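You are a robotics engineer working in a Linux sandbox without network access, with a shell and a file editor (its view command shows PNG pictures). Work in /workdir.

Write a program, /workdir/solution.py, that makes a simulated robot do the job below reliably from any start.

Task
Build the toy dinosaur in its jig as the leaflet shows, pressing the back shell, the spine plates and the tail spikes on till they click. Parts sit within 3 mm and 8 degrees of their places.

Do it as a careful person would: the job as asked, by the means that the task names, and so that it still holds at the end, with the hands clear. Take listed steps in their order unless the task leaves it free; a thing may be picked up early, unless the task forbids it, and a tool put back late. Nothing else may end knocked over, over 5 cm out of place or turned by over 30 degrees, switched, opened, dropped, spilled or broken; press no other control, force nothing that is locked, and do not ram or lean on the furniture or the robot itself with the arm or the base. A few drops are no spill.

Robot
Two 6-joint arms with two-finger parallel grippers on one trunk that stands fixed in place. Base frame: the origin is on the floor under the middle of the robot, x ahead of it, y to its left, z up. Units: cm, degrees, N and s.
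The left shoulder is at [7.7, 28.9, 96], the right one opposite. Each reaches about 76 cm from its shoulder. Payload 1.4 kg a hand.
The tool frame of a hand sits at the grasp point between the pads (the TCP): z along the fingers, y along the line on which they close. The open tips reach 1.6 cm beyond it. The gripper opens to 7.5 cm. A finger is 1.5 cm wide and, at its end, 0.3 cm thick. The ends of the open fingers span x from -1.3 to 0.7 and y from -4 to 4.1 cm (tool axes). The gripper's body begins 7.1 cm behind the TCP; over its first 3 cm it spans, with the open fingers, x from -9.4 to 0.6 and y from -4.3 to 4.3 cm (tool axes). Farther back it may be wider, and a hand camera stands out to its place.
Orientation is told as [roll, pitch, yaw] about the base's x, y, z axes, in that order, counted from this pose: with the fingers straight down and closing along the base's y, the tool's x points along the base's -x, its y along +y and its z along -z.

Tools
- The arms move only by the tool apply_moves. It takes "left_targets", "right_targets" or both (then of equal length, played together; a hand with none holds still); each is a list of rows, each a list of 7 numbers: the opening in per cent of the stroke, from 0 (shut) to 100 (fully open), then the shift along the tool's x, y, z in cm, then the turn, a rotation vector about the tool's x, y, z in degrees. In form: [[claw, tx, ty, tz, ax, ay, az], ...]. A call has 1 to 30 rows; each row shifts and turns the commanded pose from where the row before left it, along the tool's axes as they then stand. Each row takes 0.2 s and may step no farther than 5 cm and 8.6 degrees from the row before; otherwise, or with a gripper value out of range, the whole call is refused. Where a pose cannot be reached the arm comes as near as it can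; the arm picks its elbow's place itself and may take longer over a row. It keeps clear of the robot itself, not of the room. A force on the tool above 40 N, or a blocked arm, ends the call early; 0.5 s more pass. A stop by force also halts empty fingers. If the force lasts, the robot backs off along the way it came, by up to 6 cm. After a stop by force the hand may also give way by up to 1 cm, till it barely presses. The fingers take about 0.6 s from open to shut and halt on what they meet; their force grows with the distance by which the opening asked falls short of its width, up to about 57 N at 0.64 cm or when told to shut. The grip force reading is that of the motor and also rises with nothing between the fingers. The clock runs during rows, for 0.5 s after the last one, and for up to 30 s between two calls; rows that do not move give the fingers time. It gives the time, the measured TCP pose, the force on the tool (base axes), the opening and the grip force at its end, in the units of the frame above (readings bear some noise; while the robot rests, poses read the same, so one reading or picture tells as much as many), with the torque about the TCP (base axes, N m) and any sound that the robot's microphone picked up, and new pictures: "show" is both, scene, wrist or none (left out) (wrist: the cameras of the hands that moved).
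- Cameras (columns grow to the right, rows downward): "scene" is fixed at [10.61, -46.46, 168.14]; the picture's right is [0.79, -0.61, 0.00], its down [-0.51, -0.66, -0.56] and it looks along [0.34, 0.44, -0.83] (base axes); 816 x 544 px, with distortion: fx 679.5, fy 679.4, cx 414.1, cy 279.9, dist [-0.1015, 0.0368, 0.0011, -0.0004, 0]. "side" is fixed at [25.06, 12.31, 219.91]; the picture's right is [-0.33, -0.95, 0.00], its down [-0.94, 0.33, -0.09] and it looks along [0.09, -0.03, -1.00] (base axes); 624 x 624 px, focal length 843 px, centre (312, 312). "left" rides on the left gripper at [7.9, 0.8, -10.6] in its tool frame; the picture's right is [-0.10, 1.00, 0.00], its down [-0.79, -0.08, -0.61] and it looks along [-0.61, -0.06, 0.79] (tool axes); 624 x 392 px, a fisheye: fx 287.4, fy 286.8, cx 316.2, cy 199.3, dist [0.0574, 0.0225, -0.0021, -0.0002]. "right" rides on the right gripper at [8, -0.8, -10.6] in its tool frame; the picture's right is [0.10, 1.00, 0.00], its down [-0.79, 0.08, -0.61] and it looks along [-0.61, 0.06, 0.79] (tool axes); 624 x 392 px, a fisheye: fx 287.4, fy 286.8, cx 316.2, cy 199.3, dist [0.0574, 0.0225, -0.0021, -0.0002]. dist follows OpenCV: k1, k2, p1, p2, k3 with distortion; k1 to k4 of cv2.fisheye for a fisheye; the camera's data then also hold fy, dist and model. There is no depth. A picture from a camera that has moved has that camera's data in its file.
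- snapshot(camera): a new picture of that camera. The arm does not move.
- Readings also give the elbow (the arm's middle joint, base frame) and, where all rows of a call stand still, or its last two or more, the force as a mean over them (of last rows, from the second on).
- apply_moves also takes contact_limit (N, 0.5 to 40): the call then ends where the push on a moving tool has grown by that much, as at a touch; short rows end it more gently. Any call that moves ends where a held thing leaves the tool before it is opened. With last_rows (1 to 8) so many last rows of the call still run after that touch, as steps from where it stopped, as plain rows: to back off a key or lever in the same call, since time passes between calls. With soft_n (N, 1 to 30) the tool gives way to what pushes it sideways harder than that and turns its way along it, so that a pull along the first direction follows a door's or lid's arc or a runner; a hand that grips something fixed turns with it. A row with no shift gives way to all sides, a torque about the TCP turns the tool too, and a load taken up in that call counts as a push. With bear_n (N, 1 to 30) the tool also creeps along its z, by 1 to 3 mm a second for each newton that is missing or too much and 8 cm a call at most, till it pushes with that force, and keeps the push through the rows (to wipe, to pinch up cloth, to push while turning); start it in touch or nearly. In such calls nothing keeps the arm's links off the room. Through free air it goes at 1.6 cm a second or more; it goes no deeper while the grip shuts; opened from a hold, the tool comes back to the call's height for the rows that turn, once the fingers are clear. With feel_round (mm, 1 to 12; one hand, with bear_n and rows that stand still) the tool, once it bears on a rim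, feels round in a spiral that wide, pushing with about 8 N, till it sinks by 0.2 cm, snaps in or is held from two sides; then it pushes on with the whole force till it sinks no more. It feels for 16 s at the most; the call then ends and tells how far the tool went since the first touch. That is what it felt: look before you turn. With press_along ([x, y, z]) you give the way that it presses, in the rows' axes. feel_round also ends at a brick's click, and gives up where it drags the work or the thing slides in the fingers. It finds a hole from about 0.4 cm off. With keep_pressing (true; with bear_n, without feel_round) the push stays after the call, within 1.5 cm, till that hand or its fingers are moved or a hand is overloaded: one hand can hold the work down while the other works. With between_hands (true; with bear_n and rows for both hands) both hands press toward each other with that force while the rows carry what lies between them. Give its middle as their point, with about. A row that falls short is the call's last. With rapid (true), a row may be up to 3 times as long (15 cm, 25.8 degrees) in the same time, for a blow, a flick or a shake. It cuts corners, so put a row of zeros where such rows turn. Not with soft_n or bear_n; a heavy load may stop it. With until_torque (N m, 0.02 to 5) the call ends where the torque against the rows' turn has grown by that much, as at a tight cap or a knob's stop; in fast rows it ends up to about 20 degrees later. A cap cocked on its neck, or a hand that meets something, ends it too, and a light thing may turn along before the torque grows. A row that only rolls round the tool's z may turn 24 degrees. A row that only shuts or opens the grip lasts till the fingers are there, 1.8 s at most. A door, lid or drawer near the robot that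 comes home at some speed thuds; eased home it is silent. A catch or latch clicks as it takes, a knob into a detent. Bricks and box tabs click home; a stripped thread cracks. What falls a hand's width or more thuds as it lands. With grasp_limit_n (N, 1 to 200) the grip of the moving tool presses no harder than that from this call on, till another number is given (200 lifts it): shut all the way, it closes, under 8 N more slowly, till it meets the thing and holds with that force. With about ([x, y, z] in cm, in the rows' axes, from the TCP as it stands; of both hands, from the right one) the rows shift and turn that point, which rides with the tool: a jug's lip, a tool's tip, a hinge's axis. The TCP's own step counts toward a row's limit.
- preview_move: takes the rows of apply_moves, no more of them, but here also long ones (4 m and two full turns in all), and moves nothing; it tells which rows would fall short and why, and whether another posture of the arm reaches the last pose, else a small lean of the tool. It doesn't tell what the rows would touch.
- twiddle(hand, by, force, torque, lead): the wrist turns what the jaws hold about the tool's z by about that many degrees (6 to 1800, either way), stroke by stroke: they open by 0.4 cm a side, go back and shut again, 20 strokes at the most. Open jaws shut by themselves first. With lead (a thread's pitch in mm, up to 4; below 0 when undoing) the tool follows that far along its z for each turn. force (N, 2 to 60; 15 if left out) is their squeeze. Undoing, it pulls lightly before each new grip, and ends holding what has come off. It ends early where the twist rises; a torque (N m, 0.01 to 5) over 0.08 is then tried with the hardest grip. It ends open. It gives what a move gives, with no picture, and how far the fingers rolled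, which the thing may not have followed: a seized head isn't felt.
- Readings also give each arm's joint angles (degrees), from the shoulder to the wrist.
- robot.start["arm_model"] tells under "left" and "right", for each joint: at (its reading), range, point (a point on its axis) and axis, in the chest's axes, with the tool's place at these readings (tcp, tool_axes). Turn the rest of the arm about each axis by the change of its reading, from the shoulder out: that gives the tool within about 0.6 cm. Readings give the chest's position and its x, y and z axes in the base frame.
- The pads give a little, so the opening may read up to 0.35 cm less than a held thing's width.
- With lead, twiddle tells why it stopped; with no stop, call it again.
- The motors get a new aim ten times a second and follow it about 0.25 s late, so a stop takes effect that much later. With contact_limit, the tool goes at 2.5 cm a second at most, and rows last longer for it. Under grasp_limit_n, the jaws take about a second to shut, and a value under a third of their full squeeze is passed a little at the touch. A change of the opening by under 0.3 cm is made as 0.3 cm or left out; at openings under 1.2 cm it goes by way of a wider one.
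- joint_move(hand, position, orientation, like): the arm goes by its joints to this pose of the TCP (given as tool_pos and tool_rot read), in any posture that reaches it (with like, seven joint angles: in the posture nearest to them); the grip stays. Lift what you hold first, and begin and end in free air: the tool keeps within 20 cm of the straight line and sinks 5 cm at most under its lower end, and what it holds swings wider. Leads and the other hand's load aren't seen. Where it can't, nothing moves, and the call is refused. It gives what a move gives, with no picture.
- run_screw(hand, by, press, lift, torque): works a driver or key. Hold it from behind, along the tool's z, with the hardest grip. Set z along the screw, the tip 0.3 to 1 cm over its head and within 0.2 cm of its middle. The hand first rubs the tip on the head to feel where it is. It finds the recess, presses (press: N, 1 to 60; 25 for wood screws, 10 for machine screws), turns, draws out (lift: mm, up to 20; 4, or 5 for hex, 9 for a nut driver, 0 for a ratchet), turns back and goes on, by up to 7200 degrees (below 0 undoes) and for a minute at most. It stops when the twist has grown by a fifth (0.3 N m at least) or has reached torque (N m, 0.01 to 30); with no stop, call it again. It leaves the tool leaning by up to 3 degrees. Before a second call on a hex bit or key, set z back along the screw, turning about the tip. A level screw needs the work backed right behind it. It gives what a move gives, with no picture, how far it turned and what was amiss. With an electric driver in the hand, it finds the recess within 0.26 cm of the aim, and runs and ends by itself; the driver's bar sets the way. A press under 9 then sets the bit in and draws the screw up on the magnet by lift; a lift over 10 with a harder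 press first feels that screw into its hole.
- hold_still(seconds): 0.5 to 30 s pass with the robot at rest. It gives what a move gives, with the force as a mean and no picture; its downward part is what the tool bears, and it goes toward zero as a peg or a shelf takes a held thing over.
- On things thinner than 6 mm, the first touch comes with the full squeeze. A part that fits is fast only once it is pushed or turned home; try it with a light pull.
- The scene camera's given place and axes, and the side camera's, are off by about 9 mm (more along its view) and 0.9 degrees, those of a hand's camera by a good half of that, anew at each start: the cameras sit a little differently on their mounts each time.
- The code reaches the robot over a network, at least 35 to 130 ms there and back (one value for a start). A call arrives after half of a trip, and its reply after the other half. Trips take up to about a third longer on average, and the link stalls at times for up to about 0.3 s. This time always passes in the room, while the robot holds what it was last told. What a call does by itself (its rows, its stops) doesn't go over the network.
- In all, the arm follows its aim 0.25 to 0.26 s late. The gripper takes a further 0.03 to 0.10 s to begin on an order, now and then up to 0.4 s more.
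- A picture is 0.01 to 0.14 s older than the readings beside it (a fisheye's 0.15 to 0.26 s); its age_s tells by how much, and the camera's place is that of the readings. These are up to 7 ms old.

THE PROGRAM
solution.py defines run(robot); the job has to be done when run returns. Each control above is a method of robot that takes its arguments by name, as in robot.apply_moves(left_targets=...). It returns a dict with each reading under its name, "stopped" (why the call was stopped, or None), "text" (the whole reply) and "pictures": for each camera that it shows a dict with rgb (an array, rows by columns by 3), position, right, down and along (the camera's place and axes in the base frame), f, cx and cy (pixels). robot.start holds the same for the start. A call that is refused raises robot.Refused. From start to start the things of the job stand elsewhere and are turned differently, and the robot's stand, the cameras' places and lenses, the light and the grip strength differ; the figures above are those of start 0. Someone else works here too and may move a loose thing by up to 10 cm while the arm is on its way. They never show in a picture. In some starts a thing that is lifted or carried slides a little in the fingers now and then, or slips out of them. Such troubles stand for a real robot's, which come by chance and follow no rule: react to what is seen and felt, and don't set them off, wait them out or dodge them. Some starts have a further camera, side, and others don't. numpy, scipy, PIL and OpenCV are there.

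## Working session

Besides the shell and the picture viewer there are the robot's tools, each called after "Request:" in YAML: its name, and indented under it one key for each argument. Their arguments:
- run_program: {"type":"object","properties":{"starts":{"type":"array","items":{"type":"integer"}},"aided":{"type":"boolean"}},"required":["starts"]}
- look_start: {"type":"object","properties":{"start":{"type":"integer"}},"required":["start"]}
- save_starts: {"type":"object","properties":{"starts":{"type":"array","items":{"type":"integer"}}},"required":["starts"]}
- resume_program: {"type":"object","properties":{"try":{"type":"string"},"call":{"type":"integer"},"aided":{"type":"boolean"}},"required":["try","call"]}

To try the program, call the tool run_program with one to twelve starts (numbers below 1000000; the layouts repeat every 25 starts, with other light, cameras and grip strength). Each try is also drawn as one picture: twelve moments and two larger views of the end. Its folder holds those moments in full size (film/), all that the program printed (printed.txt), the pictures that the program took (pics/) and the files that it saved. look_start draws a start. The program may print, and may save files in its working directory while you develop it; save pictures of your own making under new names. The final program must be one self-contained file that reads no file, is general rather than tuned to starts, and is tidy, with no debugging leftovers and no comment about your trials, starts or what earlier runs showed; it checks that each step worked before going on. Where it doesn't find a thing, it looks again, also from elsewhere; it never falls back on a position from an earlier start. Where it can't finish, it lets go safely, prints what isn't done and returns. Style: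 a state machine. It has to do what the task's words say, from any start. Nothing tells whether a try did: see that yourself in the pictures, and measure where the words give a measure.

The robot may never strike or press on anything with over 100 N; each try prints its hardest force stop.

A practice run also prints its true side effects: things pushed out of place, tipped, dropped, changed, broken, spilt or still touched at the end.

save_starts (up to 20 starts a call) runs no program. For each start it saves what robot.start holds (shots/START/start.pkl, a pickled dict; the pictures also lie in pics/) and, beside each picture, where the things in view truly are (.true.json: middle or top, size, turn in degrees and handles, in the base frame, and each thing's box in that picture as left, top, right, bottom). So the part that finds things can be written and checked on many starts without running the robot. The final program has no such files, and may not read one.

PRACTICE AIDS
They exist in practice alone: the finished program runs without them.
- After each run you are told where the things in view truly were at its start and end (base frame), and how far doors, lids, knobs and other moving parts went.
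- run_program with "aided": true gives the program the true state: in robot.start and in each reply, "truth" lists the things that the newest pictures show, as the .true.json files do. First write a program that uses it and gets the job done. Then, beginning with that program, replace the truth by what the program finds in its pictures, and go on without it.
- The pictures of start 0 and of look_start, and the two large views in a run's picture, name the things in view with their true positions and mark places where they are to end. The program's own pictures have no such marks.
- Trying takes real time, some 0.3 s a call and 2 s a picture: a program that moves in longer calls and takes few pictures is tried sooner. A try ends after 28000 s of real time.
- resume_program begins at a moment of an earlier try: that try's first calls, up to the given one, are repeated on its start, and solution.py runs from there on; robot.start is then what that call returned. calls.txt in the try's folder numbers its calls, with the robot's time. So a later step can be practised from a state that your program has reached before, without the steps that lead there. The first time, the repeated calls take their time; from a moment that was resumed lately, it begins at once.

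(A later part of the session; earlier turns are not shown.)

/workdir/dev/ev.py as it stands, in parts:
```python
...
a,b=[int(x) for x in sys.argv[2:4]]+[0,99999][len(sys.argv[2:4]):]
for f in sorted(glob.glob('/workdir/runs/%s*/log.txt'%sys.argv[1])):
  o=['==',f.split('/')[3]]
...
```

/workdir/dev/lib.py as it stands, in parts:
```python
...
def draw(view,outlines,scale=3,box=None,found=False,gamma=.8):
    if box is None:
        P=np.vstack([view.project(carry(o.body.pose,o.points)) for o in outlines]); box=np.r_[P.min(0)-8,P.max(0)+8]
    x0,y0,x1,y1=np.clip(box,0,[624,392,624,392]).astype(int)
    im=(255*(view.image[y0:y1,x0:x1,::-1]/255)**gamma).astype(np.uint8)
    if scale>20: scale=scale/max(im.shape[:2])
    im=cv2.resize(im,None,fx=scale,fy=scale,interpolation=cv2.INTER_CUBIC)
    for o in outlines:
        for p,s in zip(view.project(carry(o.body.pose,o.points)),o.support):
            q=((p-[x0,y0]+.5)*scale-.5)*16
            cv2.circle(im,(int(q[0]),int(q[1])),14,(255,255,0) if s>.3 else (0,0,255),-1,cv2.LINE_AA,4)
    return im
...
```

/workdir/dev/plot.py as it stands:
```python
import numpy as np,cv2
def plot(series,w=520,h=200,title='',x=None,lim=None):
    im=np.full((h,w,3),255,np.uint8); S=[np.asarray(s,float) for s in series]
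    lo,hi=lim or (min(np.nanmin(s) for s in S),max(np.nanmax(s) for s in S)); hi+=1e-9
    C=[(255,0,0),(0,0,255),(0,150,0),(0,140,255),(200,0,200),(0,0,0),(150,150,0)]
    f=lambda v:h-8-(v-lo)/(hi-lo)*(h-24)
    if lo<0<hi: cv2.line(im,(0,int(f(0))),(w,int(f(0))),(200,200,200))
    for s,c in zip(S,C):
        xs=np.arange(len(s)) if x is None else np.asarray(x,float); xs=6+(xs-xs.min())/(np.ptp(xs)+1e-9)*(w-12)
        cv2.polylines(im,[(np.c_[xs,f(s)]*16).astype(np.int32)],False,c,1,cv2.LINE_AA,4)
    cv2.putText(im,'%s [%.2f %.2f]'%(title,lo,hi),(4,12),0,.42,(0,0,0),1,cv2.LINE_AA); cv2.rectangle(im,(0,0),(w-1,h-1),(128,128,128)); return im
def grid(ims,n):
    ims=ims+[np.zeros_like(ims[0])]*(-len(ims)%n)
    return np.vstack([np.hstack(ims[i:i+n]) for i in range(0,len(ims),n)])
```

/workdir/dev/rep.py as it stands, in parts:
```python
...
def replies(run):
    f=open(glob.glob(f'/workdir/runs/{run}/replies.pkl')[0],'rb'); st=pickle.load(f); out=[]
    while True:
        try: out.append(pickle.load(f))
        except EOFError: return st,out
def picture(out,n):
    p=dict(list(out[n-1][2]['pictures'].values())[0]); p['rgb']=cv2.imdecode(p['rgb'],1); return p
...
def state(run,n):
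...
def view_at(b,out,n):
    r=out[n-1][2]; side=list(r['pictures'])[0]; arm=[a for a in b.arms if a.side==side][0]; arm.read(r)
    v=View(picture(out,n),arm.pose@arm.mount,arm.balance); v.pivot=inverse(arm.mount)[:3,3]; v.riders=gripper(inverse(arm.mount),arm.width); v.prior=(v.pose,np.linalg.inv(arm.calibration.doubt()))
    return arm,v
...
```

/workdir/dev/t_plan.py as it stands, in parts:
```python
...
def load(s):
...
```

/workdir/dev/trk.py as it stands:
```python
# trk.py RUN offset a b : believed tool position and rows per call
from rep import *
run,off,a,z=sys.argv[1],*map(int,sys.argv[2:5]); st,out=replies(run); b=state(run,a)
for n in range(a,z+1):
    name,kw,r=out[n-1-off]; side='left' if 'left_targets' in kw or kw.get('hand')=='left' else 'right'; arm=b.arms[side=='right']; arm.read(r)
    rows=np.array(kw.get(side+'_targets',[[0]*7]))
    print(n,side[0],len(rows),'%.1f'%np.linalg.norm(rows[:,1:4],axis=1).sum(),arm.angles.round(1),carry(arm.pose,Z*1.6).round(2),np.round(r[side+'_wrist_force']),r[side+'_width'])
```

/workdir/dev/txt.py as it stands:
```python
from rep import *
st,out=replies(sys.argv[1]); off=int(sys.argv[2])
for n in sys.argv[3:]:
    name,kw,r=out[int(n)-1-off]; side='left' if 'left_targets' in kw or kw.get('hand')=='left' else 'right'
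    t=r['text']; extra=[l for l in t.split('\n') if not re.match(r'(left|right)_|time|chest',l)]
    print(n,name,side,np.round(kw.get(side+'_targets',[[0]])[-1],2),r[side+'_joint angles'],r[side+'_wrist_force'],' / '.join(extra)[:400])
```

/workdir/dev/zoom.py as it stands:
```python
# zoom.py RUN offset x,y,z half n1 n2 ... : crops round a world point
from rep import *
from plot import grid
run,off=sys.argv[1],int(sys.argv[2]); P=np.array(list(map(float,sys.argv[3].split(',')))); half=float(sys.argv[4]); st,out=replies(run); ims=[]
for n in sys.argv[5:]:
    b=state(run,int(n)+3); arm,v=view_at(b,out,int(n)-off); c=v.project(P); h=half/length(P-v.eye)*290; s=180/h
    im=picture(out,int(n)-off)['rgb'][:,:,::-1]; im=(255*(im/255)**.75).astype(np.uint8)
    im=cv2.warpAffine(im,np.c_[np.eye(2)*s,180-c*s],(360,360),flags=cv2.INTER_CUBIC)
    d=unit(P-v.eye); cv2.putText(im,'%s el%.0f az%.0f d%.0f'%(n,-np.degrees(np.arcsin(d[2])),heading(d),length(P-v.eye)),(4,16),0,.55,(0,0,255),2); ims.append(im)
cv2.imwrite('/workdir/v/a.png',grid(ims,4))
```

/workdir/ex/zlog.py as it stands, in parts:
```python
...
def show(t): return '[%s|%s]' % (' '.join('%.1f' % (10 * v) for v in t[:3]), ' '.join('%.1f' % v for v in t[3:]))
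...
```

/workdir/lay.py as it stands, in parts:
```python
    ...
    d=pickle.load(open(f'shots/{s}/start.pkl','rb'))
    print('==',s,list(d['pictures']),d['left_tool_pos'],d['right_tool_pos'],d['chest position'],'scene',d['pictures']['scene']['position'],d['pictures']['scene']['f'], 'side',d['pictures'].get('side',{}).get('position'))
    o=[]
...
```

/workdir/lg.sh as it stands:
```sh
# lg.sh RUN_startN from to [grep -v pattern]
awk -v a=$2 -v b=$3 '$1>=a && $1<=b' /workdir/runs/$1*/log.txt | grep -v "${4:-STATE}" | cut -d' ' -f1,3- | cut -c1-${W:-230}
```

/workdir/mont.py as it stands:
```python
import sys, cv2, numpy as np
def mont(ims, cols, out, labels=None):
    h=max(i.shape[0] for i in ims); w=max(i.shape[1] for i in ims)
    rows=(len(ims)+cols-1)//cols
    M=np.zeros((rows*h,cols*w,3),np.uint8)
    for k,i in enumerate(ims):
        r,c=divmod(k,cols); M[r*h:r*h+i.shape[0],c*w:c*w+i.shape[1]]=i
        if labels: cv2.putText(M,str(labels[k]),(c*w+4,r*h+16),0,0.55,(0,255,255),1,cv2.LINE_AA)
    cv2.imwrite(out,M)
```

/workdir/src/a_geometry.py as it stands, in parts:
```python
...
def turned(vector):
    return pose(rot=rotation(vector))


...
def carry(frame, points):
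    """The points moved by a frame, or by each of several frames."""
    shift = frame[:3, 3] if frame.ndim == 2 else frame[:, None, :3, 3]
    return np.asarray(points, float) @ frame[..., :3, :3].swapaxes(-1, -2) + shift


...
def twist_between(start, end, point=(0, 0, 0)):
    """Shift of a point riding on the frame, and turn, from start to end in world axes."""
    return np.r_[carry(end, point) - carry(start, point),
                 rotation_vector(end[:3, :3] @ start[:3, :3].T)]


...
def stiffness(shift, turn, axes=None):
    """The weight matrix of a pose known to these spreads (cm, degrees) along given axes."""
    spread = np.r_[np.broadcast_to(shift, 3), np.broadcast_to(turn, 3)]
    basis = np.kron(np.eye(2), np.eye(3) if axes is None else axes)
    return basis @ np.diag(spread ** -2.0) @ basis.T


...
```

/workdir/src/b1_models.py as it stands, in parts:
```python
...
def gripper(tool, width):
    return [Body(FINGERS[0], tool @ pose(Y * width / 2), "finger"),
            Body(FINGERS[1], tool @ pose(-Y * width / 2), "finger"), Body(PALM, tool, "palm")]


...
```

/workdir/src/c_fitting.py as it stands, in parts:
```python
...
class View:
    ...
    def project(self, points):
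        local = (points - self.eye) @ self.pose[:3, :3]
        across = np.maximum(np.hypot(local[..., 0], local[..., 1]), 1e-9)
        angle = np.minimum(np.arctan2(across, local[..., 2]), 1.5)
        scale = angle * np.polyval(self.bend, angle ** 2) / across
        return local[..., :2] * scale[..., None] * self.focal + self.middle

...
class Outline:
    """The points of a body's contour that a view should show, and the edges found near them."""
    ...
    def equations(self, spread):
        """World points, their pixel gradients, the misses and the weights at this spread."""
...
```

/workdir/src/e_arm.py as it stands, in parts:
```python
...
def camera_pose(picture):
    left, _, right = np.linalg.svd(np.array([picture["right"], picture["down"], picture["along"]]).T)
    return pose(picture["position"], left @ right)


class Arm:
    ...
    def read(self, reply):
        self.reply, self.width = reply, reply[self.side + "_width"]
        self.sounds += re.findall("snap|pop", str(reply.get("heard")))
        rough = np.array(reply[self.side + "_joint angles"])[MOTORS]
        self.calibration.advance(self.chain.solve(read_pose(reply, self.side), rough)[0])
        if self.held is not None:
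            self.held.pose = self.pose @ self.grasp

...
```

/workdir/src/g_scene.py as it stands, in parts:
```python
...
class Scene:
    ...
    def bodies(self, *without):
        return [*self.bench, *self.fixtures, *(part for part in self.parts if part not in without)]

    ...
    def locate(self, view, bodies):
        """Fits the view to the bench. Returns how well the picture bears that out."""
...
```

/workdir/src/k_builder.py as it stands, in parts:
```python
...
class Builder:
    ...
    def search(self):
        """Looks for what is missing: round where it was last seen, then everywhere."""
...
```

View /workdir/v/a.png

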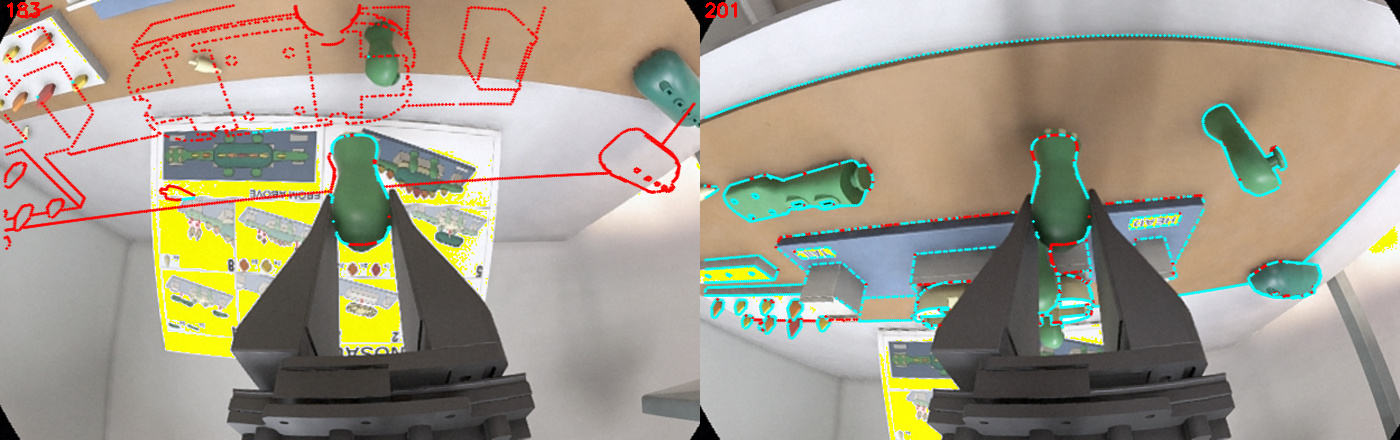

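```bash
cd /workdir && cat > dev/dbg6.py <<'E'
from rep import *
run='027_start27'; st,out=replies(run); b=state(run,183)
for n in (177,183,201):
    arm,v=view_at(b,out,n); p=picture(out,n); r=out[n-1][2]
    print(n,p.get('age_s'),r['time'],show(twist_between(arm.calibration.base@camera_pose(p),v.pose)),r['left_tool_pos'],r['left_tool_rot'],np.round(p['along'],2),r['left_elbow'])
for n in range(181,190): r=out[n-1][2]; print(n,r['time'],r['left_tool_pos'],r['left_tool_rot'],r['left_joint angles'])
print(np.array(out[181][1]['left_targets']).round(1))
arm,v=view_at(b,out,183); s=v.pose
for a in range(0,-31,-5):
    v.pose=s@turned(X*a); v.prior=(v.pose,stiffness(3,6)); q=b.scene.locate(v,b.scene.bodies()); print(a,round(q,2),show(twist_between(s,v.pose,v.pivot)))
E
python3 dev/dbg6.py
```

```text
177 0.21 219.6 [18.1 -6.2 -4.9|-1.9 -5.6 1.7] [47.54, 39.12, 77.47] [7.5, -13.9, 61.9] [ 0.33  0.71 -0.62] [27.29, 34.09, 113.59]
183 0.211 227.1 [8.5 -15.1 -9.7|-5.0 -3.0 1.5] [54.42, 9.05, 84.45] [8.2, -15.9, -1.5] [ 0.8   0.03 -0.59] [30.7, 18.0, 102.99]
201 0.196 247.4 [7.1 -17.0 -7.8|-5.5 -2.5 1.7] [38.74, 10.41, 79.26] [9.2, -13.8, -1.8] [ 0.78  0.04 -0.62] [20.68, 20.09, 117.2]
181 222.9 [47.54, 39.16, 81.88] [8.0, -13.4, 61.9] [-11.0, 44.7, 0.0, 78.7, 54.5, 105.4, 51.6]
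182 226.3 [54.08, 9.22, 84.13] [8.6, -14.8, -1.6] [25.8, 75.0, 0.0, 16.0, 79.0, 103.9, 24.1]
183 227.1 [54.42, 9.05, 84.45] [8.2, -15.9, -1.5] [25.8, 74.7, 0.0, 15.8, 78.4, 103.9, 24.1]
184 228.2 [54.43, 9.03, 83.18] [8.4, -15.4, -1.5] [25.9, 73.8, 0.0, 20.6, 75.0, 104.0, 24.2]
185 229.0 [55.66, 8.23, 84.55] [5.8, -20.7, -0.9] [26.1, 65.7, 0.0, 34.0, 63.8, 104.0, 24.2]
186 230.2 [55.67, 8.18, 82.21] [6.4, -19.7, -1.2] [26.1, 68.4, 0.0, 33.9, 62.4, 104.1, 24.2]
187 231.4 [55.15, 8.35, 82.04] [6.8, -20.1, -1.0] [26.4, 64.9, 0.0, 41.1, 58.5, 104.6, 24.6]
188 232.4 [54.64, 8.56, 81.43] [7.8, -17.9, -1.3] [26.4, 67.3, 0.0, 37.7, 62.0, 104.6, 24.6]
189 233.2 [54.5, 8.61, 81.36] [7.8, -18.0, -1.3] [26.4, 66.4, 0.0, 39.5, 61.0, 104.6, 24.6]
[[ 0.  -0.  -0.   0.  -0.1  0.1  0. ]
 [ 0.  -0.   0.   0.   0.   0.   0. ]
 [ 0.   1.1 -2.9 -1.   1.7 -0.9  6.1]
 [ 0.   1.1 -2.9 -1.   1.7 -0.9  6.1]
 [ 0.   1.1 -2.9 -1.   1.7 -0.9  6.1]
 [ 0.   1.1 -2.9 -0.9  1.6 -1.   6.1]
 [ 0.   1.1 -3.  -0.9  1.6 -1.   6.1]
 [ 0.   1.1 -3.  -0.9  1.6 -1.   6.1]
 [ 0.   1.1 -3.  -0.9  1.6 -1.1  6.1]
 [ 0.   1.  -3.  -0.9  1.6 -1.1  6. ]
 [ 0.   1.  -3.1 -0.8  1.6 -1.2  6. ]
 [ 0.   1.  -3.1 -0.8  1.6 -1.2  6. ]
 [ 0.   0.   0.   0.  -0.  -0.   0. ]
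 [ 0.   0.   0.   0.  -0.  -0.   0. ]]
0 0.09 [-17.3 0.5 -7.8|10.9 11.6 8.5]
-5 0.05 [32.0 -35.9 -27.8|-10.5 4.3 -3.0]
-10 0.54 [13.6 -15.6 45.2|4.0 -21.1 7.9]
-15 0.69 [17.6 23.5 38.9|1.8 -21.8 6.1]
-20 0.69 [18.4 23.9 39.4|1.7 -21.6 6.0]
-25 0.55 [13.3 15.4 58.3|2.3 -18.1 6.3]
-30 0.61 [35.9 30.6 37.5|-3.2 -18.2 1.7]
```

```bash
cd /workdir && bash lg.sh 027_start26 880 912 "STATE\|lower"; python3 dev/trk.py 027_start26 0 900 910; python3 dev/txt.py 027_start26 0 909; bash lg.sh 027_start26 1000 1075 "STATE\|lower"
```

```text
884  look#884 0.84 [0.3 -0.0 -0.3|0.0 -0.0 -0.0] | head 0.77 [0.3 0.7 -0.3|-1.0 -1.5 1.1]
884   held 0.65 [-0.4 0.1 0.8|-0.2 -0.8 0.2] w 0.4
894  look#894 0.88 [0.3 0.3 0.5|0.0 -0.1 -0.0] | head 0.78 [0.5 0.7 -0.0|-1.0 0.6 0.6]
906   enter -7,2,45 -12,-5,14 -3,7,-5 | -9,1,40 -4,0,38 3,6,36 7,12,35 3,6,4 > 59 [6.2 3.4 3.3|1.7 -2.6 0.2] [-0.62 -0.45 -1.  ]
909   ! apply_moves stopped in row 2 (right hand): the arm was blocked (hand on something outside); the commanded pose is now the measured one None 
909 MISHAP stopped in row 2 (right hand): the arm was blocked (hand on something outside); the commanded pose is now the measured one
900 r 1 0.2 [ 49.3  62.3  49.9  38.   65.9 -35. ] [0.17 8.83 8.08] [-3. -3.  1.] 0.4
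901 r 1 0.2 [ 49.3  62.4  49.8  38.   65.9 -35. ] [0.18 8.84 8.07] [-3. -3.  3.] 0.4
902 r 1 0.2 [ 49.3  62.3  49.9  37.9  65.9 -35. ] [0.12 8.92 8.08] [2. 4. 1.] 0.4
903 r 9 2.0 [ 49.2  62.8  49.7  36.6  66.2 -35.7] [0.53 9.24 7.87] [-2. -1.  1.] 0.4
904 r 1 0.2 [ 49.2  62.9  49.6  36.7  66.3 -35.7] [0.55 9.23 7.85] [2. 1. 2.] 0.4
905 r 1 0.1 [ 49.1  63.   49.6  36.6  66.2 -35.7] [0.55 9.26 7.83] [3. 2. 3.] 0.4
906 r 1 0.1 [ 49.2  63.   49.5  36.7  66.2 -35.7] [0.55 9.26 7.82] [2. 0. 2.] 0.4
907 r 3 4.7 [ 49.1  63.9  49.7  36.4  67.9 -35.7] [0.83 8.8  6.69] [2. 2. 5.] 0.4
908 r 3 4.4 [ 49.   64.1  49.9  36.5  67.9 -35.6] [0.76 8.61 6.41] [-1. -0. 11.] 0.4
909 r 2 2.8 [ 49.   64.1  49.4  35.6  67.9 -35.5] [1.15 9.09 6.88] [1. 1. 2.] 0.4
910 l 2 0.0 [-30.  -11.7 109.   61.7  89.8   0.2] [-11.95  33.69  26.61] [-0.  0. -0.] 1.5
909 apply_moves right [0. 0. 0. 0. 0. 0. 0.] [49.0, 64.1, 0.0, 49.5, 35.6, 67.8, -35.5] [0.8, 0.7, 1.8] right joints allow a turn about the tool's z of: [160.0, -80.0] / stops so far: 1 / stopped in row 2 (right hand): the arm was blocked (hand on something outside); the commanded pose is now the measured one
1001   enter 7,-12,48 26,6,52 16,3,28 -7,-7,-7 | -10,-9,26 -11,-3,19 -13,-5,16 -9,-1,7 -8,-1,8 -6,0,2 > -1 [0.3 1.5 -0.1|0.4 -0.5 0.1] [ 0.01 -0.16 -0.61]
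1008  look#1008 0.88 [0.2 -0.4 -0.3|-0.0 0.0 -0.0] | small plate 0.80 [0.6 1.1 0.1|-0.1 -0.1 -0.1]
1008 PLAN small plate on the head left cost 0.0 from [ 0.3 -8.5  7.4] to small plate on the head [0. 0. 0.]  [[0.0, 1.0, 0.0], [0.0, 0.0, -1.0], [-0.1, 0.0, 2.03]]
1012  look#1012 0.84 [-0.5 -0.5 0.2|-0.1 0.1 0.1] | small plate 0.89 [-0.3 -1.7 -0.1|-0.0 0.9 1.6]
1018  look#1018 0.86 [0.1 0.3 0.2|0.0 0.0 -0.0] | small plate 0.70 [-0.1 -0.8 -0.1|-0.9 0.1 -0.5]
1021   at grasp [-0.8 1.4 -1.4|0.5 0.7 -0.1]
1022   width 0.4 of 0.5 force 51.9
1023  look#1023 0.86 [0.1 -0.1 0.0|-0.0 -0.0 0.1] | small plate 0.57 [-1.8 -1.3 0.2|1.1 0.2 -0.1]
1023   grasp [-3.0 -0.7 -1.7|-0.5 0.5 -0.0] glimpse [-0.1 -0.2 0.2|0.2 0.4 -0.0]
1028  look#1028 0.81 [0.4 -0.1 0.7|-0.3 0.0 0.1] | head 0.59 [0.0 0.0 0.0|0.0 0.0 0.0]
1028   held 0.75 [1.2 0.6 1.2|-0.3 -3.8 0.4] w 0.4
1030  look#1030 0.64 [-1.0 1.1 0.4|0.1 -0.1 -0.0]
1031  look#1031 0.81 [0.1 0.0 -0.1|0.0 0.0 0.0]
1032   EXAMINE 2 0.68 [2.2 0.6 -1.6|1.4 -5.0 -0.4] [0.68 0.68 0.66 0.68 0.69 0.66]
1039  look#1039 0.82 [-0.0 -0.3 0.3|-0.0 -0.0 -0.1] | head 0.60 [-3.2 0.9 -0.2|-7.1 2.5 -2.7]
1052   enter -9,2,44 -4,1,32 16,5,32 4,6,-3 | 37,-26,20 17,-18,15 3,-4,10 1,-6,8 -3,-2,6 -7,-1,-1 > -1 [-1.4 0.7 -0.1|7.5 -2.4 -0.1] [ 0.04 -0.03 -0.57]
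1059   press 32 [-26.0 20.8 -53.0|5.8 5.4 0.0] [-1.8, 0.3, 7.6] []
1070  look#1070 0.79 [0.5 -0.5 -0.3|-0.2 -0.1 0.1] | small plate 0.00 [0.0 0.0 0.0|0.0 0.0 0.0]
1070 MISHAP the small plate is not where it should be
```

```bash
cd /workdir && cat > dev/ent.py <<'E'
# ent.py RUNprefix [filter] : the last approach points and the results of each entering
import sys,re,glob
for f in sorted(glob.glob('/workdir/runs/%s*/log.txt'%sys.argv[1])):
  for l in open(f):
    w=l.split()
    if len(w)<3: continue
    if w[2]=='PLAN': m=re.match(r'PLAN (.*) (left|right) cost (\S+) from (\[.*?\]) to (.*?) (\[.*?\]) .*\], \[(.*?)\], \[',' '.join(w[2:])); name=m[1].replace(' on the ','@').replace(' plate','')+' '+m[2][0]+(' stage' if m[5]!=m[1] else '')+' z'+m[7].replace(' ','')
    if w[2]=='enter' and re.search(sys.argv[2] if len(sys.argv)>2 else '',name):
        t=l.split('|')[1].split('>')[0].split()
        print(f.split('/')[3][-2:],w[0],name,' '.join(t[-2:]),'>',l.split('>')[1].split(']')[0].strip()+']')
E
python3 dev/ent.py 027 'small|medium|large' | grep -v "^27" | cut -c1-130
```

```text
26 615 small@back r z0.5,0.0,-0.87 15,18,11 -3,-2,-17 > 29 [-0.1 0.7 2.9|0.3 -0.2 0.2]
26 674 medium@back r z-0.5,0.0,-0.87 1,7,23 -9,-7,-2 > 14 [-0.3 0.3 1.4|0.0 -0.6 0.0]
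26 734 large@back r z0.38,0.0,-0.92 -8,-2,14 -11,-6,-1 > 19 [-0.3 -0.0 1.9|-0.5 0.2 0.1]
26 795 medium@back r z-0.26,0.0,-0.97 -18,-18,-14 > 57 [-0.0 -1.2 3.3|-0.5 -0.1 -0.3]
26 847 small@back r z0.26,0.0,-0.97 -5,-6,9 4,1,-1 > 10 [0.6 0.1 1.0|-0.7 -0.3 0.1]
26 906 small@head r z-0.61,0.0,-0.79 7,12,35 3,6,4 > 59 [6.2 3.4 3.3|1.7 -2.6 0.2]
26 944 small@head r z-0.61,0.0,-0.79 -2,8,40 2,-6,2 > 55 [3.3 1.6 0.4|-1.3 -2.3 -0.2]
26 970 small@head r z-0.61,0.0,-0.79 4,-8,34 1,-15,-18 > 12 [0.9 0.1 1.2|-2.4 2.3 0.1]
26 1001 small@head r z-0.61,0.0,-0.79 -8,-1,8 -6,0,2 > -1 [0.3 1.5 -0.1|0.4 -0.5 0.1]
26 1052 small@head l z0.0,0.0,-1.0 -3,-2,6 -7,-1,-1 > -1 [-1.4 0.7 -0.1|7.5 -2.4 -0.1]
26 1181 small@head r z0.61,0.0,-0.79 -16,-27,-32 > 16 [-0.8 -1.8 1.6|-0.5 0.1 -0.1]
26 1210 small@head r z0.61,0.0,-0.79 15,20,47 -9,-5,-22 > 44 [0.8 0.8 4.4|0.6 -0.1 -0.5]
26 1231 small@head r z0.61,0.0,-0.79 -12,-18,-9 > -67 [-1.3 -0.4 -6.7|-0.4 0.5 0.1]
26 1262 small@head r z0.61,0.0,-0.79 8,16,31 -17,-17,-54 > 15 [-0.0 0.5 1.5|0.1 0.2 -0.0]
26 1291 small@head r z0.61,0.0,-0.79 3,11,18 -18,-13,-18 > 28 [0.2 0.9 2.8|0.2 0.5 0.0]
26 1323 small@head r z0.61,0.0,-0.79 11,6,7 -2,-10,-19 > -32 [-3.4 -0.4 -3.2|0.0 1.0 0.3]
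28 667 small@back r z0.5,0.0,-0.87 8,12,10 0,-2,2 > 15 [0.9 1.4 1.5|0.4 -0.5 0.0]
28 739 medium@back l z-0.38,0.0,-0.92 2,-3,4 4,-3,3 > 75 [0.3 -0.5 7.5|-0.8 0.1 0.1]
28 763 medium@back l z-0.38,0.0,-0.92 -2,0,7 -4,0,4 > 20 [0.8 0.1 2.0|0.2 -0.1 0.3]
28 828 large@back r z0.38,0.0,-0.92 13,14,33 4,8,-0 > 17 [0.8 1.4 1.7|0.2 -0.8 0.1]
28 887 medium@back r z0.26,0.0,-0.97 4,15,6 3,12,2 > 72 [0.0 1.6 7.1|0.5 -0.5 0.3]
28 920 medium@back r z0.26,0.0,-0.97 4,6,4 8,6,3 > 72 [0.7 0.8 6.8|0.3 -0.4 -0.0]
28 962 medium@back r z0.26,0.0,-0.97 5,4,5 2,5,2 > 71 [0.1 1.0 7.0|1.1 -0.3 -0.1]
28 986 medium@back r z0.26,0.0,-0.97 8,18,13 6,13,-1 > 22 [0.7 2.6 2.2|0.1 -0.4 -0.1]
28 1043 small@back r z0.26,0.0,-0.97 3,4,4 5,8,-9 > 20 [0.2 1.3 2.0|0.5 -0.6 0.1]
28 1107 small@head l z-0.61,0.0,-0.79 -13,-3,6 -10,-4,3 > 56 [1.4 -2.5 -0.7|-0.0 0.1 0.3]
28 1165 medium@tail r z-0.13,0.0,-0.99 -3,-3,12 -4,-3,-2 > 25 [0.6 0.9 2.5|1.3 0.4 -0.0]
28 1239 small@tail r z-0.13,0.0,-0.99 3,1,18 5,2,20 > 89 [0.4 0.2 8.9|1.1 -0.1 0.1]
28 1278 small@tail r z-0.13,0.0,-0.99 4,4,17 4,4,17 > 89 [0.3 0.7 8.6|-0.3 -1.1 0.0]
28 1313 small@tail r z-0.13,0.0,-0.99 7,11,10 -12,-8,-4 > 56 [0.7 1.1 4.9|0.4 -0.3 0.1]
28 1337 small@tail r z-0.13,0.0,-0.99 -5,-8,13 -11,-9,-4 > 58 [0.3 1.4 5.0|0.4 -0.4 0.0]
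28 1362 small@tail r z-0.13,0.0,-0.99 -4,-8,9 -3,4,-5 > 49 [1.1 1.1 4.9|1.0 -0.1 -0.1]
28 1386 small@tail r z-0.13,0.0,-0.99 -3,8,12 -7,-5,-10 > 59 [1.4 -0.3 4.2|0.9 -0.8 -0.2]
28 1418 small@tail r z-0.13,0.0,-0.99 7,5,11 5,0,1 > 69 [0.9 1.8 6.8|0.7 -1.1 0.2]
28 1457 small@tail r z-0.13,0.0,-0.99 2,-2,20 1,14,-9 > 53 [1.4 2.4 4.5|1.6 0.5 -0.2]
28 1480 small@tail r z-0.13,0.0,-0.99 13,5,30 1,-8,30 > 102 [0.1 -0.5 10.2|0.3 -0.6 0.1]
28 1503 small@tail r z-0.13,0.0,-0.99 3,6,31 4,6,35 > 107 [-0.6 0.8 10.7|0.2 -0.7 0.0]
28 1531 small@tail r z-0.13,0.0,-0.99 -0,6,6 -4,-1,-14 > 16 [-0.1 -0.4 1.6|0.4 0.1 0.0]
28 1579 small@tail r z0.13,0.0,-0.99 0,1,16 -11,-12,-7 > 22 [-0.3 -0.4 2.2|0.2 -0.5 -0.0]
29 650 small@back l z-0.61,0.0,-0.79 1,-0,11 -7,0,1 > 2 [0.2 -1.0 0.2|-0.5 -0.4 -0.0]
29 710 medium@back l z-0.5,0.0,-0.87 -1,-0,15 -2,1,1 > 6 [-0.4 0.1 0.6|-0.0 -0.1 0.1]
29 764 large@back r z0.5,0.0,-0.87 2,-2,27 0,-6,-5 > 10 [-0.1 0.2 1.0|0.3 -0.3 -0.1]
29 824 medium@back r z-0.5,0.0,-0.87 -7,1,20 -4,-6,1 > 67 [1.2 1.6 0.8|0.3 -0.9 0.0]
29 882 small@back r z-0.38,0.0,-0.92 -4,-3,8 -1,1,3 > 70 [0.8 1.0 6.8|0.4 -0.4 -0.4]
29 910 small@back r z-0.38,0.0,-0.92 1,-1,6 -1,-1,0 > 67 [0.3 0.8 6.9|0.6 -0.3 -0.2]
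29 946 small@back r z-0.38,0.0,-0.92 4,3,6 7,4,2 > 72 [0.9 1.5 7.0|0.3 -0.4 -0.2]
29 970 small@back r z-0.38,0.0,-0.92 -8,2,16 4,14,-9 > 14 [0.9 2.9 1.4|0.6 -0.2 0.1]
29 1027 small@head l z-0.71,0.0,-0.71 -2,-7,6 -6,-1,1 > 6 [-0.2 -0.3 0.6|1.0 0.1 -0.1]
29 1085 medium@tail r z-0.26,0.0,-0.97 1,2,16 -2,0,-10 > 3 [0.2 0.4 0.3|-0.1 0.1 0.1]
29 1156 small@tail r z0.13,0.0,-0.99 3,4,6 1,4,2 > 2 [-0.5 0.1 0.2|-0.0 0.1 0.1]
29 1205 small@tail r z-0.13,0.0,-0.99 4,5,6 -8,-8,-14 > 14 [-0.4 -0.5 1.4|0.1 0.1 -0.0]
33 1175 small@back r stage z0.61,0.0,-0.79 20,5,19 0,-2,-16 > 54 [2.6 3.3 5.1|0.7 -0.6 0.2]
33 1202 small@back r stage z0.61,0.0,-0.79 -3,-1,16 -7,-7,-1 > -18 [-0.0 1.5 -1.8|0.1 0.3 0.3]
33 1265 small@back l z0.13,0.0,-0.99 6,-4,7 -37,7,-22 > 33 [-1.8 0.7 3.3|-0.3 0.4 0.0]
33 1325 medium@back r stage z0.5,0.0,-0.87 5,1,20 -6,-6,-13 > 49 [0.2 0.3 4.9|-0.3 -0.3 0.0]
33 1354 medium@back r stage z0.5,0.0,-0.87 7,-1,9 -4,-7,-15 > 53 [-1.1 1.3 -1.9|0.2 1.1 -0.1]
33 1409 medium@back l z0.26,0.0,-0.97 5,0,7 -5,5,-13 > 15 [0.1 0.3 1.5|-0.2 -0.3 -0.1]
33 1466 large@back r stage z0.0,-0.5,-0.87 -7,-3,41 -8,-21,-6 > 56 [2.4 -1.5 -1.3|0.7 -0.4 0.0]
33 1525 large@back l z0.26,0.0,-0.97 2,8,43 -10,11,1 > 18 [0.2 0.4 1.8|0.2 0.2 0.1]
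33 1585 medium@back r z0.79,0.0,-0.61 -10,4,22 -11,2,2 > 65 [3.0 4.4 5.8|1.8 -0.7 0.5]
33 1608 medium@back r z0.79,0.0,-0.61 -0,3,7 5,0,1 > 62 [3.0 2.6 5.9|0.6 -1.4 0.1]
33 1633 medium@back r z0.79,0.0,-0.61 2,4,13 -4,-0,-2 > 52 [-0.4 0.2 5.2|-0.0 -0.1 0.1]
33 1655 medium@back r z0.79,0.0,-0.61 -2,2,5 -2,1,2 > 56 [0.2 3.7 5.3|0.7 -0.8 0.4]
33 1679 medium@back r z0.79,0.0,-0.61 -4,-4,4 -4,-4,3 > 9 [1.4 0.6 0.9|0.6 -0.4 0.2]
33 1736 small@back r z0.71,0.0,-0.71 -7,-7,14 -4,-6,-10 > 63 [4.1 4.8 6.1|1.5 -0.9 0.3]
33 1755 small@back r z0.71,0.0,-0.71 13,8,23 -1,7,-15 > 40 [-0.4 1.7 4.0|0.1 -0.1 0.1]
33 1805 small@head r stage z0.0,-0.5,-0.87 -8,-1,7 -4,-14,4 > 41 [1.0 -0.6 4.1|0.4 -0.4 -0.2]
33 1825 small@head r stage z0.0,-0.5,-0.87 3,4,14 -11,-13,1 > 43 [-0.2 -1.1 4.3|0.1 0.1 -0.1]
33 1846 small@head r stage z0.0,-0.5,-0.87 -31,-31,2 > -4 [-3.7 -4.0 -0.4|-0.4 0.8 -0.4]
33 1907 small@head r stage z0.0,-0.5,-0.87 -8,-8,4 -2,-1,-23 > 44 [0.8 0.4 4.4|0.7 -0.2 -0.0]
33 1928 small@head r stage z0.0,-0.5,-0.87 2,7,4 -0,5,-2 > 37 [0.2 0.4 3.7|1.2 -1.1 -0.1]
```

```bash
cd /workdir && ls shots/26/pics shots/26 2>/dev/null | head -20; python3 -c "
import json,glob
f=sorted(glob.glob('shots/*/pics/*left.true.json')+glob.glob('shots/*/*left.true.json'))[0]; d=json.load(open(f)); print(f); print(json.dumps(d)[:900])"; cat dev/truth.py | head -30
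```

```text
shots/0/pics/000_left.true.json
{"time_s": 0.0, "things": [{"name": "belly shell", "centre": [30.1, 30.9, 74.1], "size": [13.6, 5.4, 2.6], "yaw": 82.0, "tilt": 0, "foot_top_z": [72.8, 75.4], "box": [439, 40, 553, 110]}, {"name": "dinosaur leg", "centre": [44.2, 46.8, 73.2], "size": [2.5, 2.7, 5.7], "yaw": 5.0, "tilt": 93, "foot_top_z": [71.8, 74.7], "box": [534, 157, 570, 178]}, {"name": "dinosaur leg", "centre": [58.8, 10.1, 75.6], "size": [2.5, 2.7, 5.7], "yaw": 141.0, "tilt": 0, "foot_top_z": [72.8, 78.5], "box": [320, 237, 338, 272]}, {"name": "dinosaur leg", "centre": [39.6, 50.3, 74.8], "size": [2.5, 2.7, 5.7], "yaw": 179.0, "tilt": 0, "foot_top_z": [72.0, 77.7], "box": [567, 133, 603, 165]}, {"name": "dinosaur leg", "centre": [36.7, 39.4, 75.6], "size": [2.5, 2.7, 5.7], "yaw": -6.0, "tilt": 0, "foot_top_z": [72.8, 78.5], "box": [526, 114, 561, 148]}, {"name": "dinosaur head", "centre": [34.6, -19.3, 74.1], "size
from ba import *
def things(start):
    seen={}
    for f in glob.glob(f'/workdir/shots/{start}/pics/*.true.json'):
        d=json.load(open(f))
        for t in (d if isinstance(d,list) else d.get('things',d)): seen[(t['name'],tuple(t['centre']))]=t
    return list(seen.values())
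KIND={'back shell':'back','belly shell':'belly','dinosaur leg':'leg','dinosaur head':'head','dinosaur tail':'tail','small spine plate':'small plate','medium spine plate':'medium plate','large spine plate':'large plate'}
def jig_of(start):
    T=things(start); P=np.array([t['centre'] for t in T if 'plate' in t['name']])
    L=[t for t in T if t['name']=='large spine plate']
    if L: return np.array([L[0]['centre'][0]-10.5,L[0]['centre'][1]+30.75,72.8])
    return np.array([P[:,0].max()-10.5,P[:,1].max()-5+30.75,72.8])
if __name__=='__main__':
    for s in range(25):
        T=things(s); j=jig_of(s)
        print(s,j[:2],len(T),' '.join('%s(%.0f,%.0f%s)'%(KIND[t['name']][:2],t['centre'][0]-j[0],t['centre'][1]-j[1],' t%d'%t['tilt'] if t['tilt'] else '') for t in sorted(T,key=lambda t:t['name']) if 'plate' not in t['name']))
PL=[('small plate',0,5),('large plate',0,0),('medium plate',0,-5),('small plate',0,-10),('medium plate',-5.5,5),('small plate',-5.5,0),('small plate',-5.5,-5),('medium plate',-5.5,-10)]
def true_bodies(start,tilted=False):
    j=jig_of(start); out=[]
    for t in things(start):
        k=KIND[t['name']]
        if t['tilt'] and not tilted: continue
        yaw=t['yaw']+dict(leg=90,head=180).get(k,0); S=SHAPES[k]
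        b=Body(S,pose(np.array(t['centre'])-j,rotation(Z*yaw))@pose(-S.centre),k); b.tilt=t['tilt']; out.append(b)
    return out
def start_views(start):
    d=pickle.load(open(f'/workdir/shots/{start}/start.pkl','rb')); V=[]
    for side in ('left','right'):
        p=d['pictures'][side]; v=View(p,pose(-jig_of(start))@campose(p),greyworld(p['rgb'])); v.r=d; v.side=side; v.read=campose(p); v.prior=(v.pose.copy(),stiffness(1.5,4)); v.name=f'{start}{side[0]}'; V.append(v)
```

```bash
cd /workdir && bash lg.sh 027_start28 1179 1365 "STATE\|lower\|enter"; python3 dev/zoom.py 027_start28 0 0.1,-11.1,7 4 $(grep -o "look#[0-9]*" runs/027_start28/log.txt | cut -c6- | awk '$1>1200 && $1<1300' | head -8)
```

```text
1179  look#1179 0.84 [-0.1 -0.0 -0.6|-0.1 0.0 0.0] | medium plate 0.89 [-0.2 1.1 0.1|-0.9 0.3 -0.4]
1179 PLAN small plate on the tail right cost 0.1 from [ 10.5 -40.8   1.8] to small plate on the tail [-0.  0.  0.]  [[0.0, -1.0, 0.0], [-0.13, 0.0, -0.99], [0.23, 0.0, 2.01]]
1182  look#1182 0.85 [-0.6 0.5 -0.1|0.0 0.1 -0.0] | small plate 0.91 [-0.4 -0.2 -0.0|-0.1 -0.4 0.5]
1189  look#1189 0.86 [-0.3 0.1 0.4|0.1 0.0 0.1] | small plate 0.92 [0.3 0.2 -0.0|-0.5 0.1 0.5]
1194   at grasp [-0.4 -0.2 -0.1|0.8 0.1 -0.0]
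1195   width 0.4 of 0.5 force 51.3
1196  look#1196 0.87 [-0.3 -0.1 -0.0|0.0 0.0 0.0] | small plate 0.83 [0.3 -0.1 0.0|0.6 -1.1 0.1]
1196   grasp [-0.6 -0.3 -0.3|-0.8 -0.4 0.4] glimpse [-0.1 0.1 0.3|0.1 0.8 0.1]
1202  look#1202 0.81 [0.0 -0.1 -0.2|-0.1 -0.0 0.0] | tail 0.80 [0.1 0.3 -0.3|-0.2 0.3 0.1]
1202   held 0.51 [-0.1 -0.0 -0.1|-0.6 -3.9 0.5] w 0.4
1211  look#1211 0.78 [-0.4 -0.2 -0.0|-0.1 0.0 0.0] | tail 0.78 [0.1 -0.3 0.1|-1.1 -0.1 -0.1]
1243  look#1243 0.81 [-0.2 0.1 -1.1|-0.1 0.1 0.0] | tail 0.82 [-0.0 -0.3 -0.2|0.5 0.2 0.2]
1243   held 0.46 [-0.5 -0.1 -0.0|0.2 -1.7 0.0] w 0.4
1250  look#1250 0.79 [0.2 -0.2 0.9|-0.0 -0.1 -0.0] | tail 0.78 [0.2 -0.1 0.4|-0.1 0.1 -0.0]
1283  look#1283 0.81 [-0.6 0.4 -0.9|-0.1 0.1 0.2] | tail 0.82 [0.4 0.2 -0.2|1.4 -0.2 -0.2]
1283   held 0.44 [-0.2 0.0 -0.3|-0.4 -2.9 0.6] w 0.4
1285  look#1285 0.60 [-1.1 -0.2 0.1|-0.1 0.2 -0.0]
1286  look#1286 0.79 [0.0 -0.1 0.3|-0.0 -0.0 -0.0]
1287   EXAMINE 2 0.38 [-0.7 0.3 -0.5|-0.3 -6.9 0.9] [0.38 0.4  0.34 0.35 0.39 0.35]
1287 MISHAP the small plate has slid in the fingers
1291 REPLAN cost 0.6 to small plate on the tail [ 0. -0.  0.]
1293  look#1293 0.81 [0.3 -0.4 -0.5|-0.1 0.1 0.0] | tail 0.82 [-0.1 -0.0 -0.2|-1.3 0.2 -0.1]
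1293   held 0.53 [0.4 -0.1 0.3|-0.6 -3.0 0.4] w 0.4
1300  look#1300 0.78 [-0.0 0.2 0.0|0.0 0.0 -0.0] | tail 0.80 [0.2 -0.1 0.1|-0.5 -0.0 0.0]
1317  look#1317 0.81 [0.1 -0.2 -1.0|-0.1 -0.0 -0.1] | tail 0.83 [1.1 0.4 -0.1|0.1 -0.1 1.2]
1317   held 0.57 [0.4 -0.1 0.3|-0.4 -2.8 0.4] w 0.4
1325  look#1325 0.80 [-0.3 0.2 0.6|-0.0 0.0 0.1] | tail 0.83 [-0.2 -0.1 0.0|-0.1 0.1 0.2]
1341  look#1341 0.81 [-0.1 0.2 -0.7|-0.1 -0.0 0.1] | tail 0.84 [-0.9 0.1 0.1|0.4 0.3 -0.2]
1341   held 0.58 [0.1 0.0 -0.6|0.2 1.7 0.3] w 0.4
1343  look#1343 0.58 [-0.3 -0.1 -0.8|0.0 -0.1 -0.1]
1344  look#1344 0.79 [-0.0 -0.1 0.1|-0.0 -0.0 0.0]
1345   EXAMINE 2 0.44 [0.1 -0.1 0.3|-0.3 -2.2 0.5] [0.44 0.44 0.41 0.47 0.44 0.4 ]
1353  look#1353 0.79 [-0.1 0.1 0.3|0.0 0.0 -0.0] | tail 0.81 [-0.0 0.1 -0.1|-0.3 0.0 -0.0]
```

View /workdir/v/a.png

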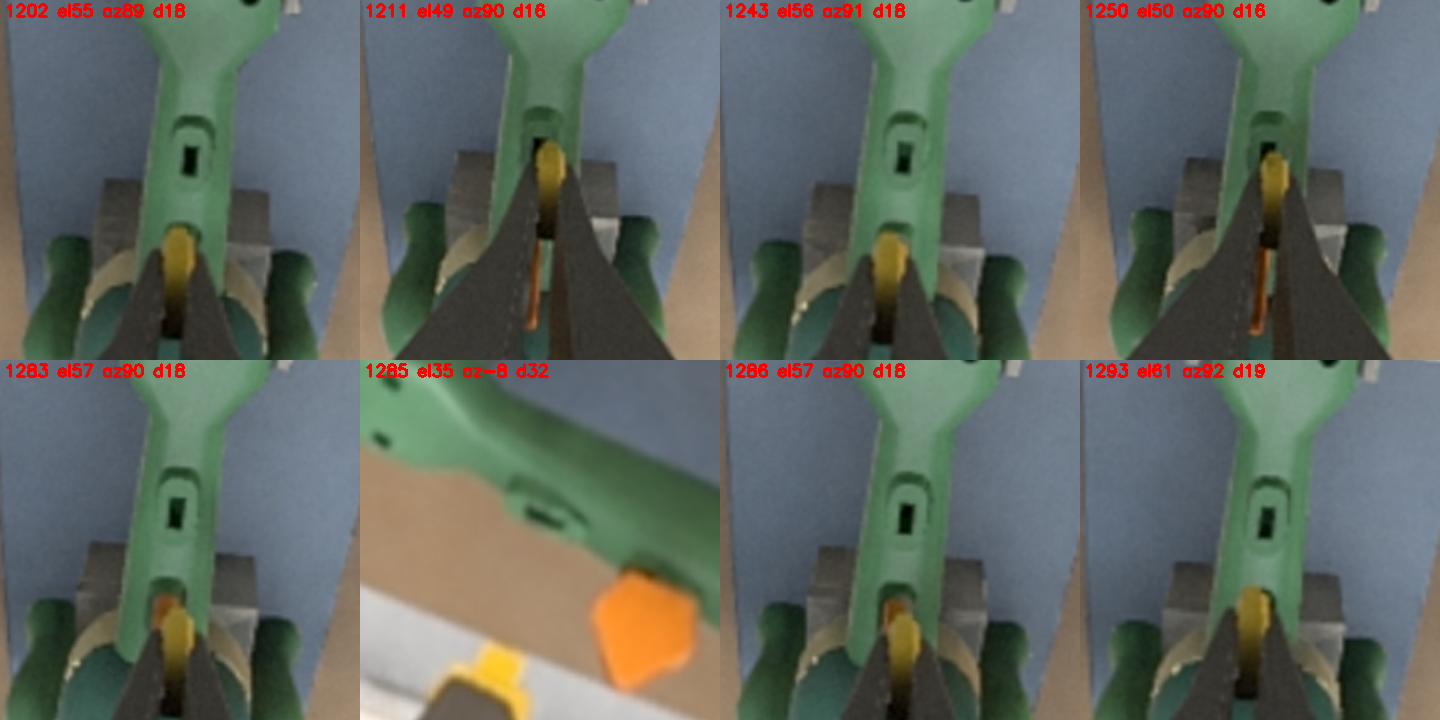

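```bash
cd /workdir && grep -n -B1 -A22 "^FINGER_LEVELS" src/b1_models.py; cat > dev/dbg6.py <<'E'
from rep import *
from plot import grid
ims=[]
for run,n in (('027_start28',1285),('027_start28',1343),('027_start29',1122)):
    st,out=replies(run); b=state(run,n+8)
    while 'left' not in out[n-1][2]['pictures']: n-=1
    arm,v=view_at(b,out,n); o=arm.partner; o.read(out[n-1][2]); b.scene.locate(v,b.scene.bodies())
    G=gripper(o.pose,o.width); B=b.scene.bodies()+G
    os_=[x for x in (Outline(v,x,B) for x in G+[p for p in b.scene.parts if 'plate' in p.name]) if len(x)]
    for x in os_: x.search(4); x.equations(1.5)
    c=v.project(carry(o.pose,-Z*1)).astype(int); ims.append(cv2.resize(draw(v,os_,4,(c[0]-60,c[1]-60,c[0]+60,c[1]+60),gamma=.6),(480,480)))
cv2.imwrite('/workdir/v/a.png',grid(ims,3))
E
sed -i 's/(view.image\[y0:y1,x0:x1,::-1\]\/255)\*\*gamma/np.clip(view.image[y0:y1,x0:x1,::-1]\/255,0,1)**gamma/' dev/lib.py; python3 dev/dbg6.py
```

```text
23-# Per level z of a finger: its back edge (x) and its inner and outer face (y).
24:FINGER_LEVELS = [(1.63, -0.42, 0, 0.36), (0.9, -1.05, 0, 0.47), (0.2, -1.62, 0, 0.58), (-0.52, -2.1, 0, 0.69),
25-                 (-2.33, -3.87, 0.14, 1.43), (-3.25, -4.7, 0.22, 1.8), (-4.15, -5.95, 0.3, 2.17),
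26-                 (-5.9, -9.4, 0.45, 2.7)]
27-FINGERS = [Shape(loft([box(back, 0.42, side * inner, side * outer, z, z)[::2]
28-                       for z, back, inner, outer in FINGER_LEVELS], DARK)) for side in (1, -1)]
29-PALM = Shape([(box(-9.4, 0.6, -4.4, 4.4, -11, -6.9), DARK), (box(-9, 0.8, -6.4, 6.4, -7, -5.6), DARK)])
30-
31-
32-def gripper(tool, width):
33-    return [Body(FINGERS[0], tool @ pose(Y * width / 2), "finger"),
34-            Body(FINGERS[1], tool @ pose(-Y * width / 2), "finger"), Body(PALM, tool, "palm")]
35-
36-
37-def oval(a, b, power=2.0, corners=16):
38-    """A superellipse with these half axes, as rows of two coordinates."""
39-    angle = np.linspace(0, 2 * np.pi, corners, endpoint=False)
40-    ring = np.c_[np.cos(angle), np.sin(angle)].round(9)
41-    return np.sign(ring) * np.abs(ring) ** (2 / power) * [a, b]
42-
43-
44-def section(x, half_width, bottom, top, power=2.0, corners=16):
45-    ring = oval(half_width, (top - bottom) / 2, power, corners) + [0, (top + bottom) / 2]
46-    return np.insert(ring, 0, x, axis=1)
```

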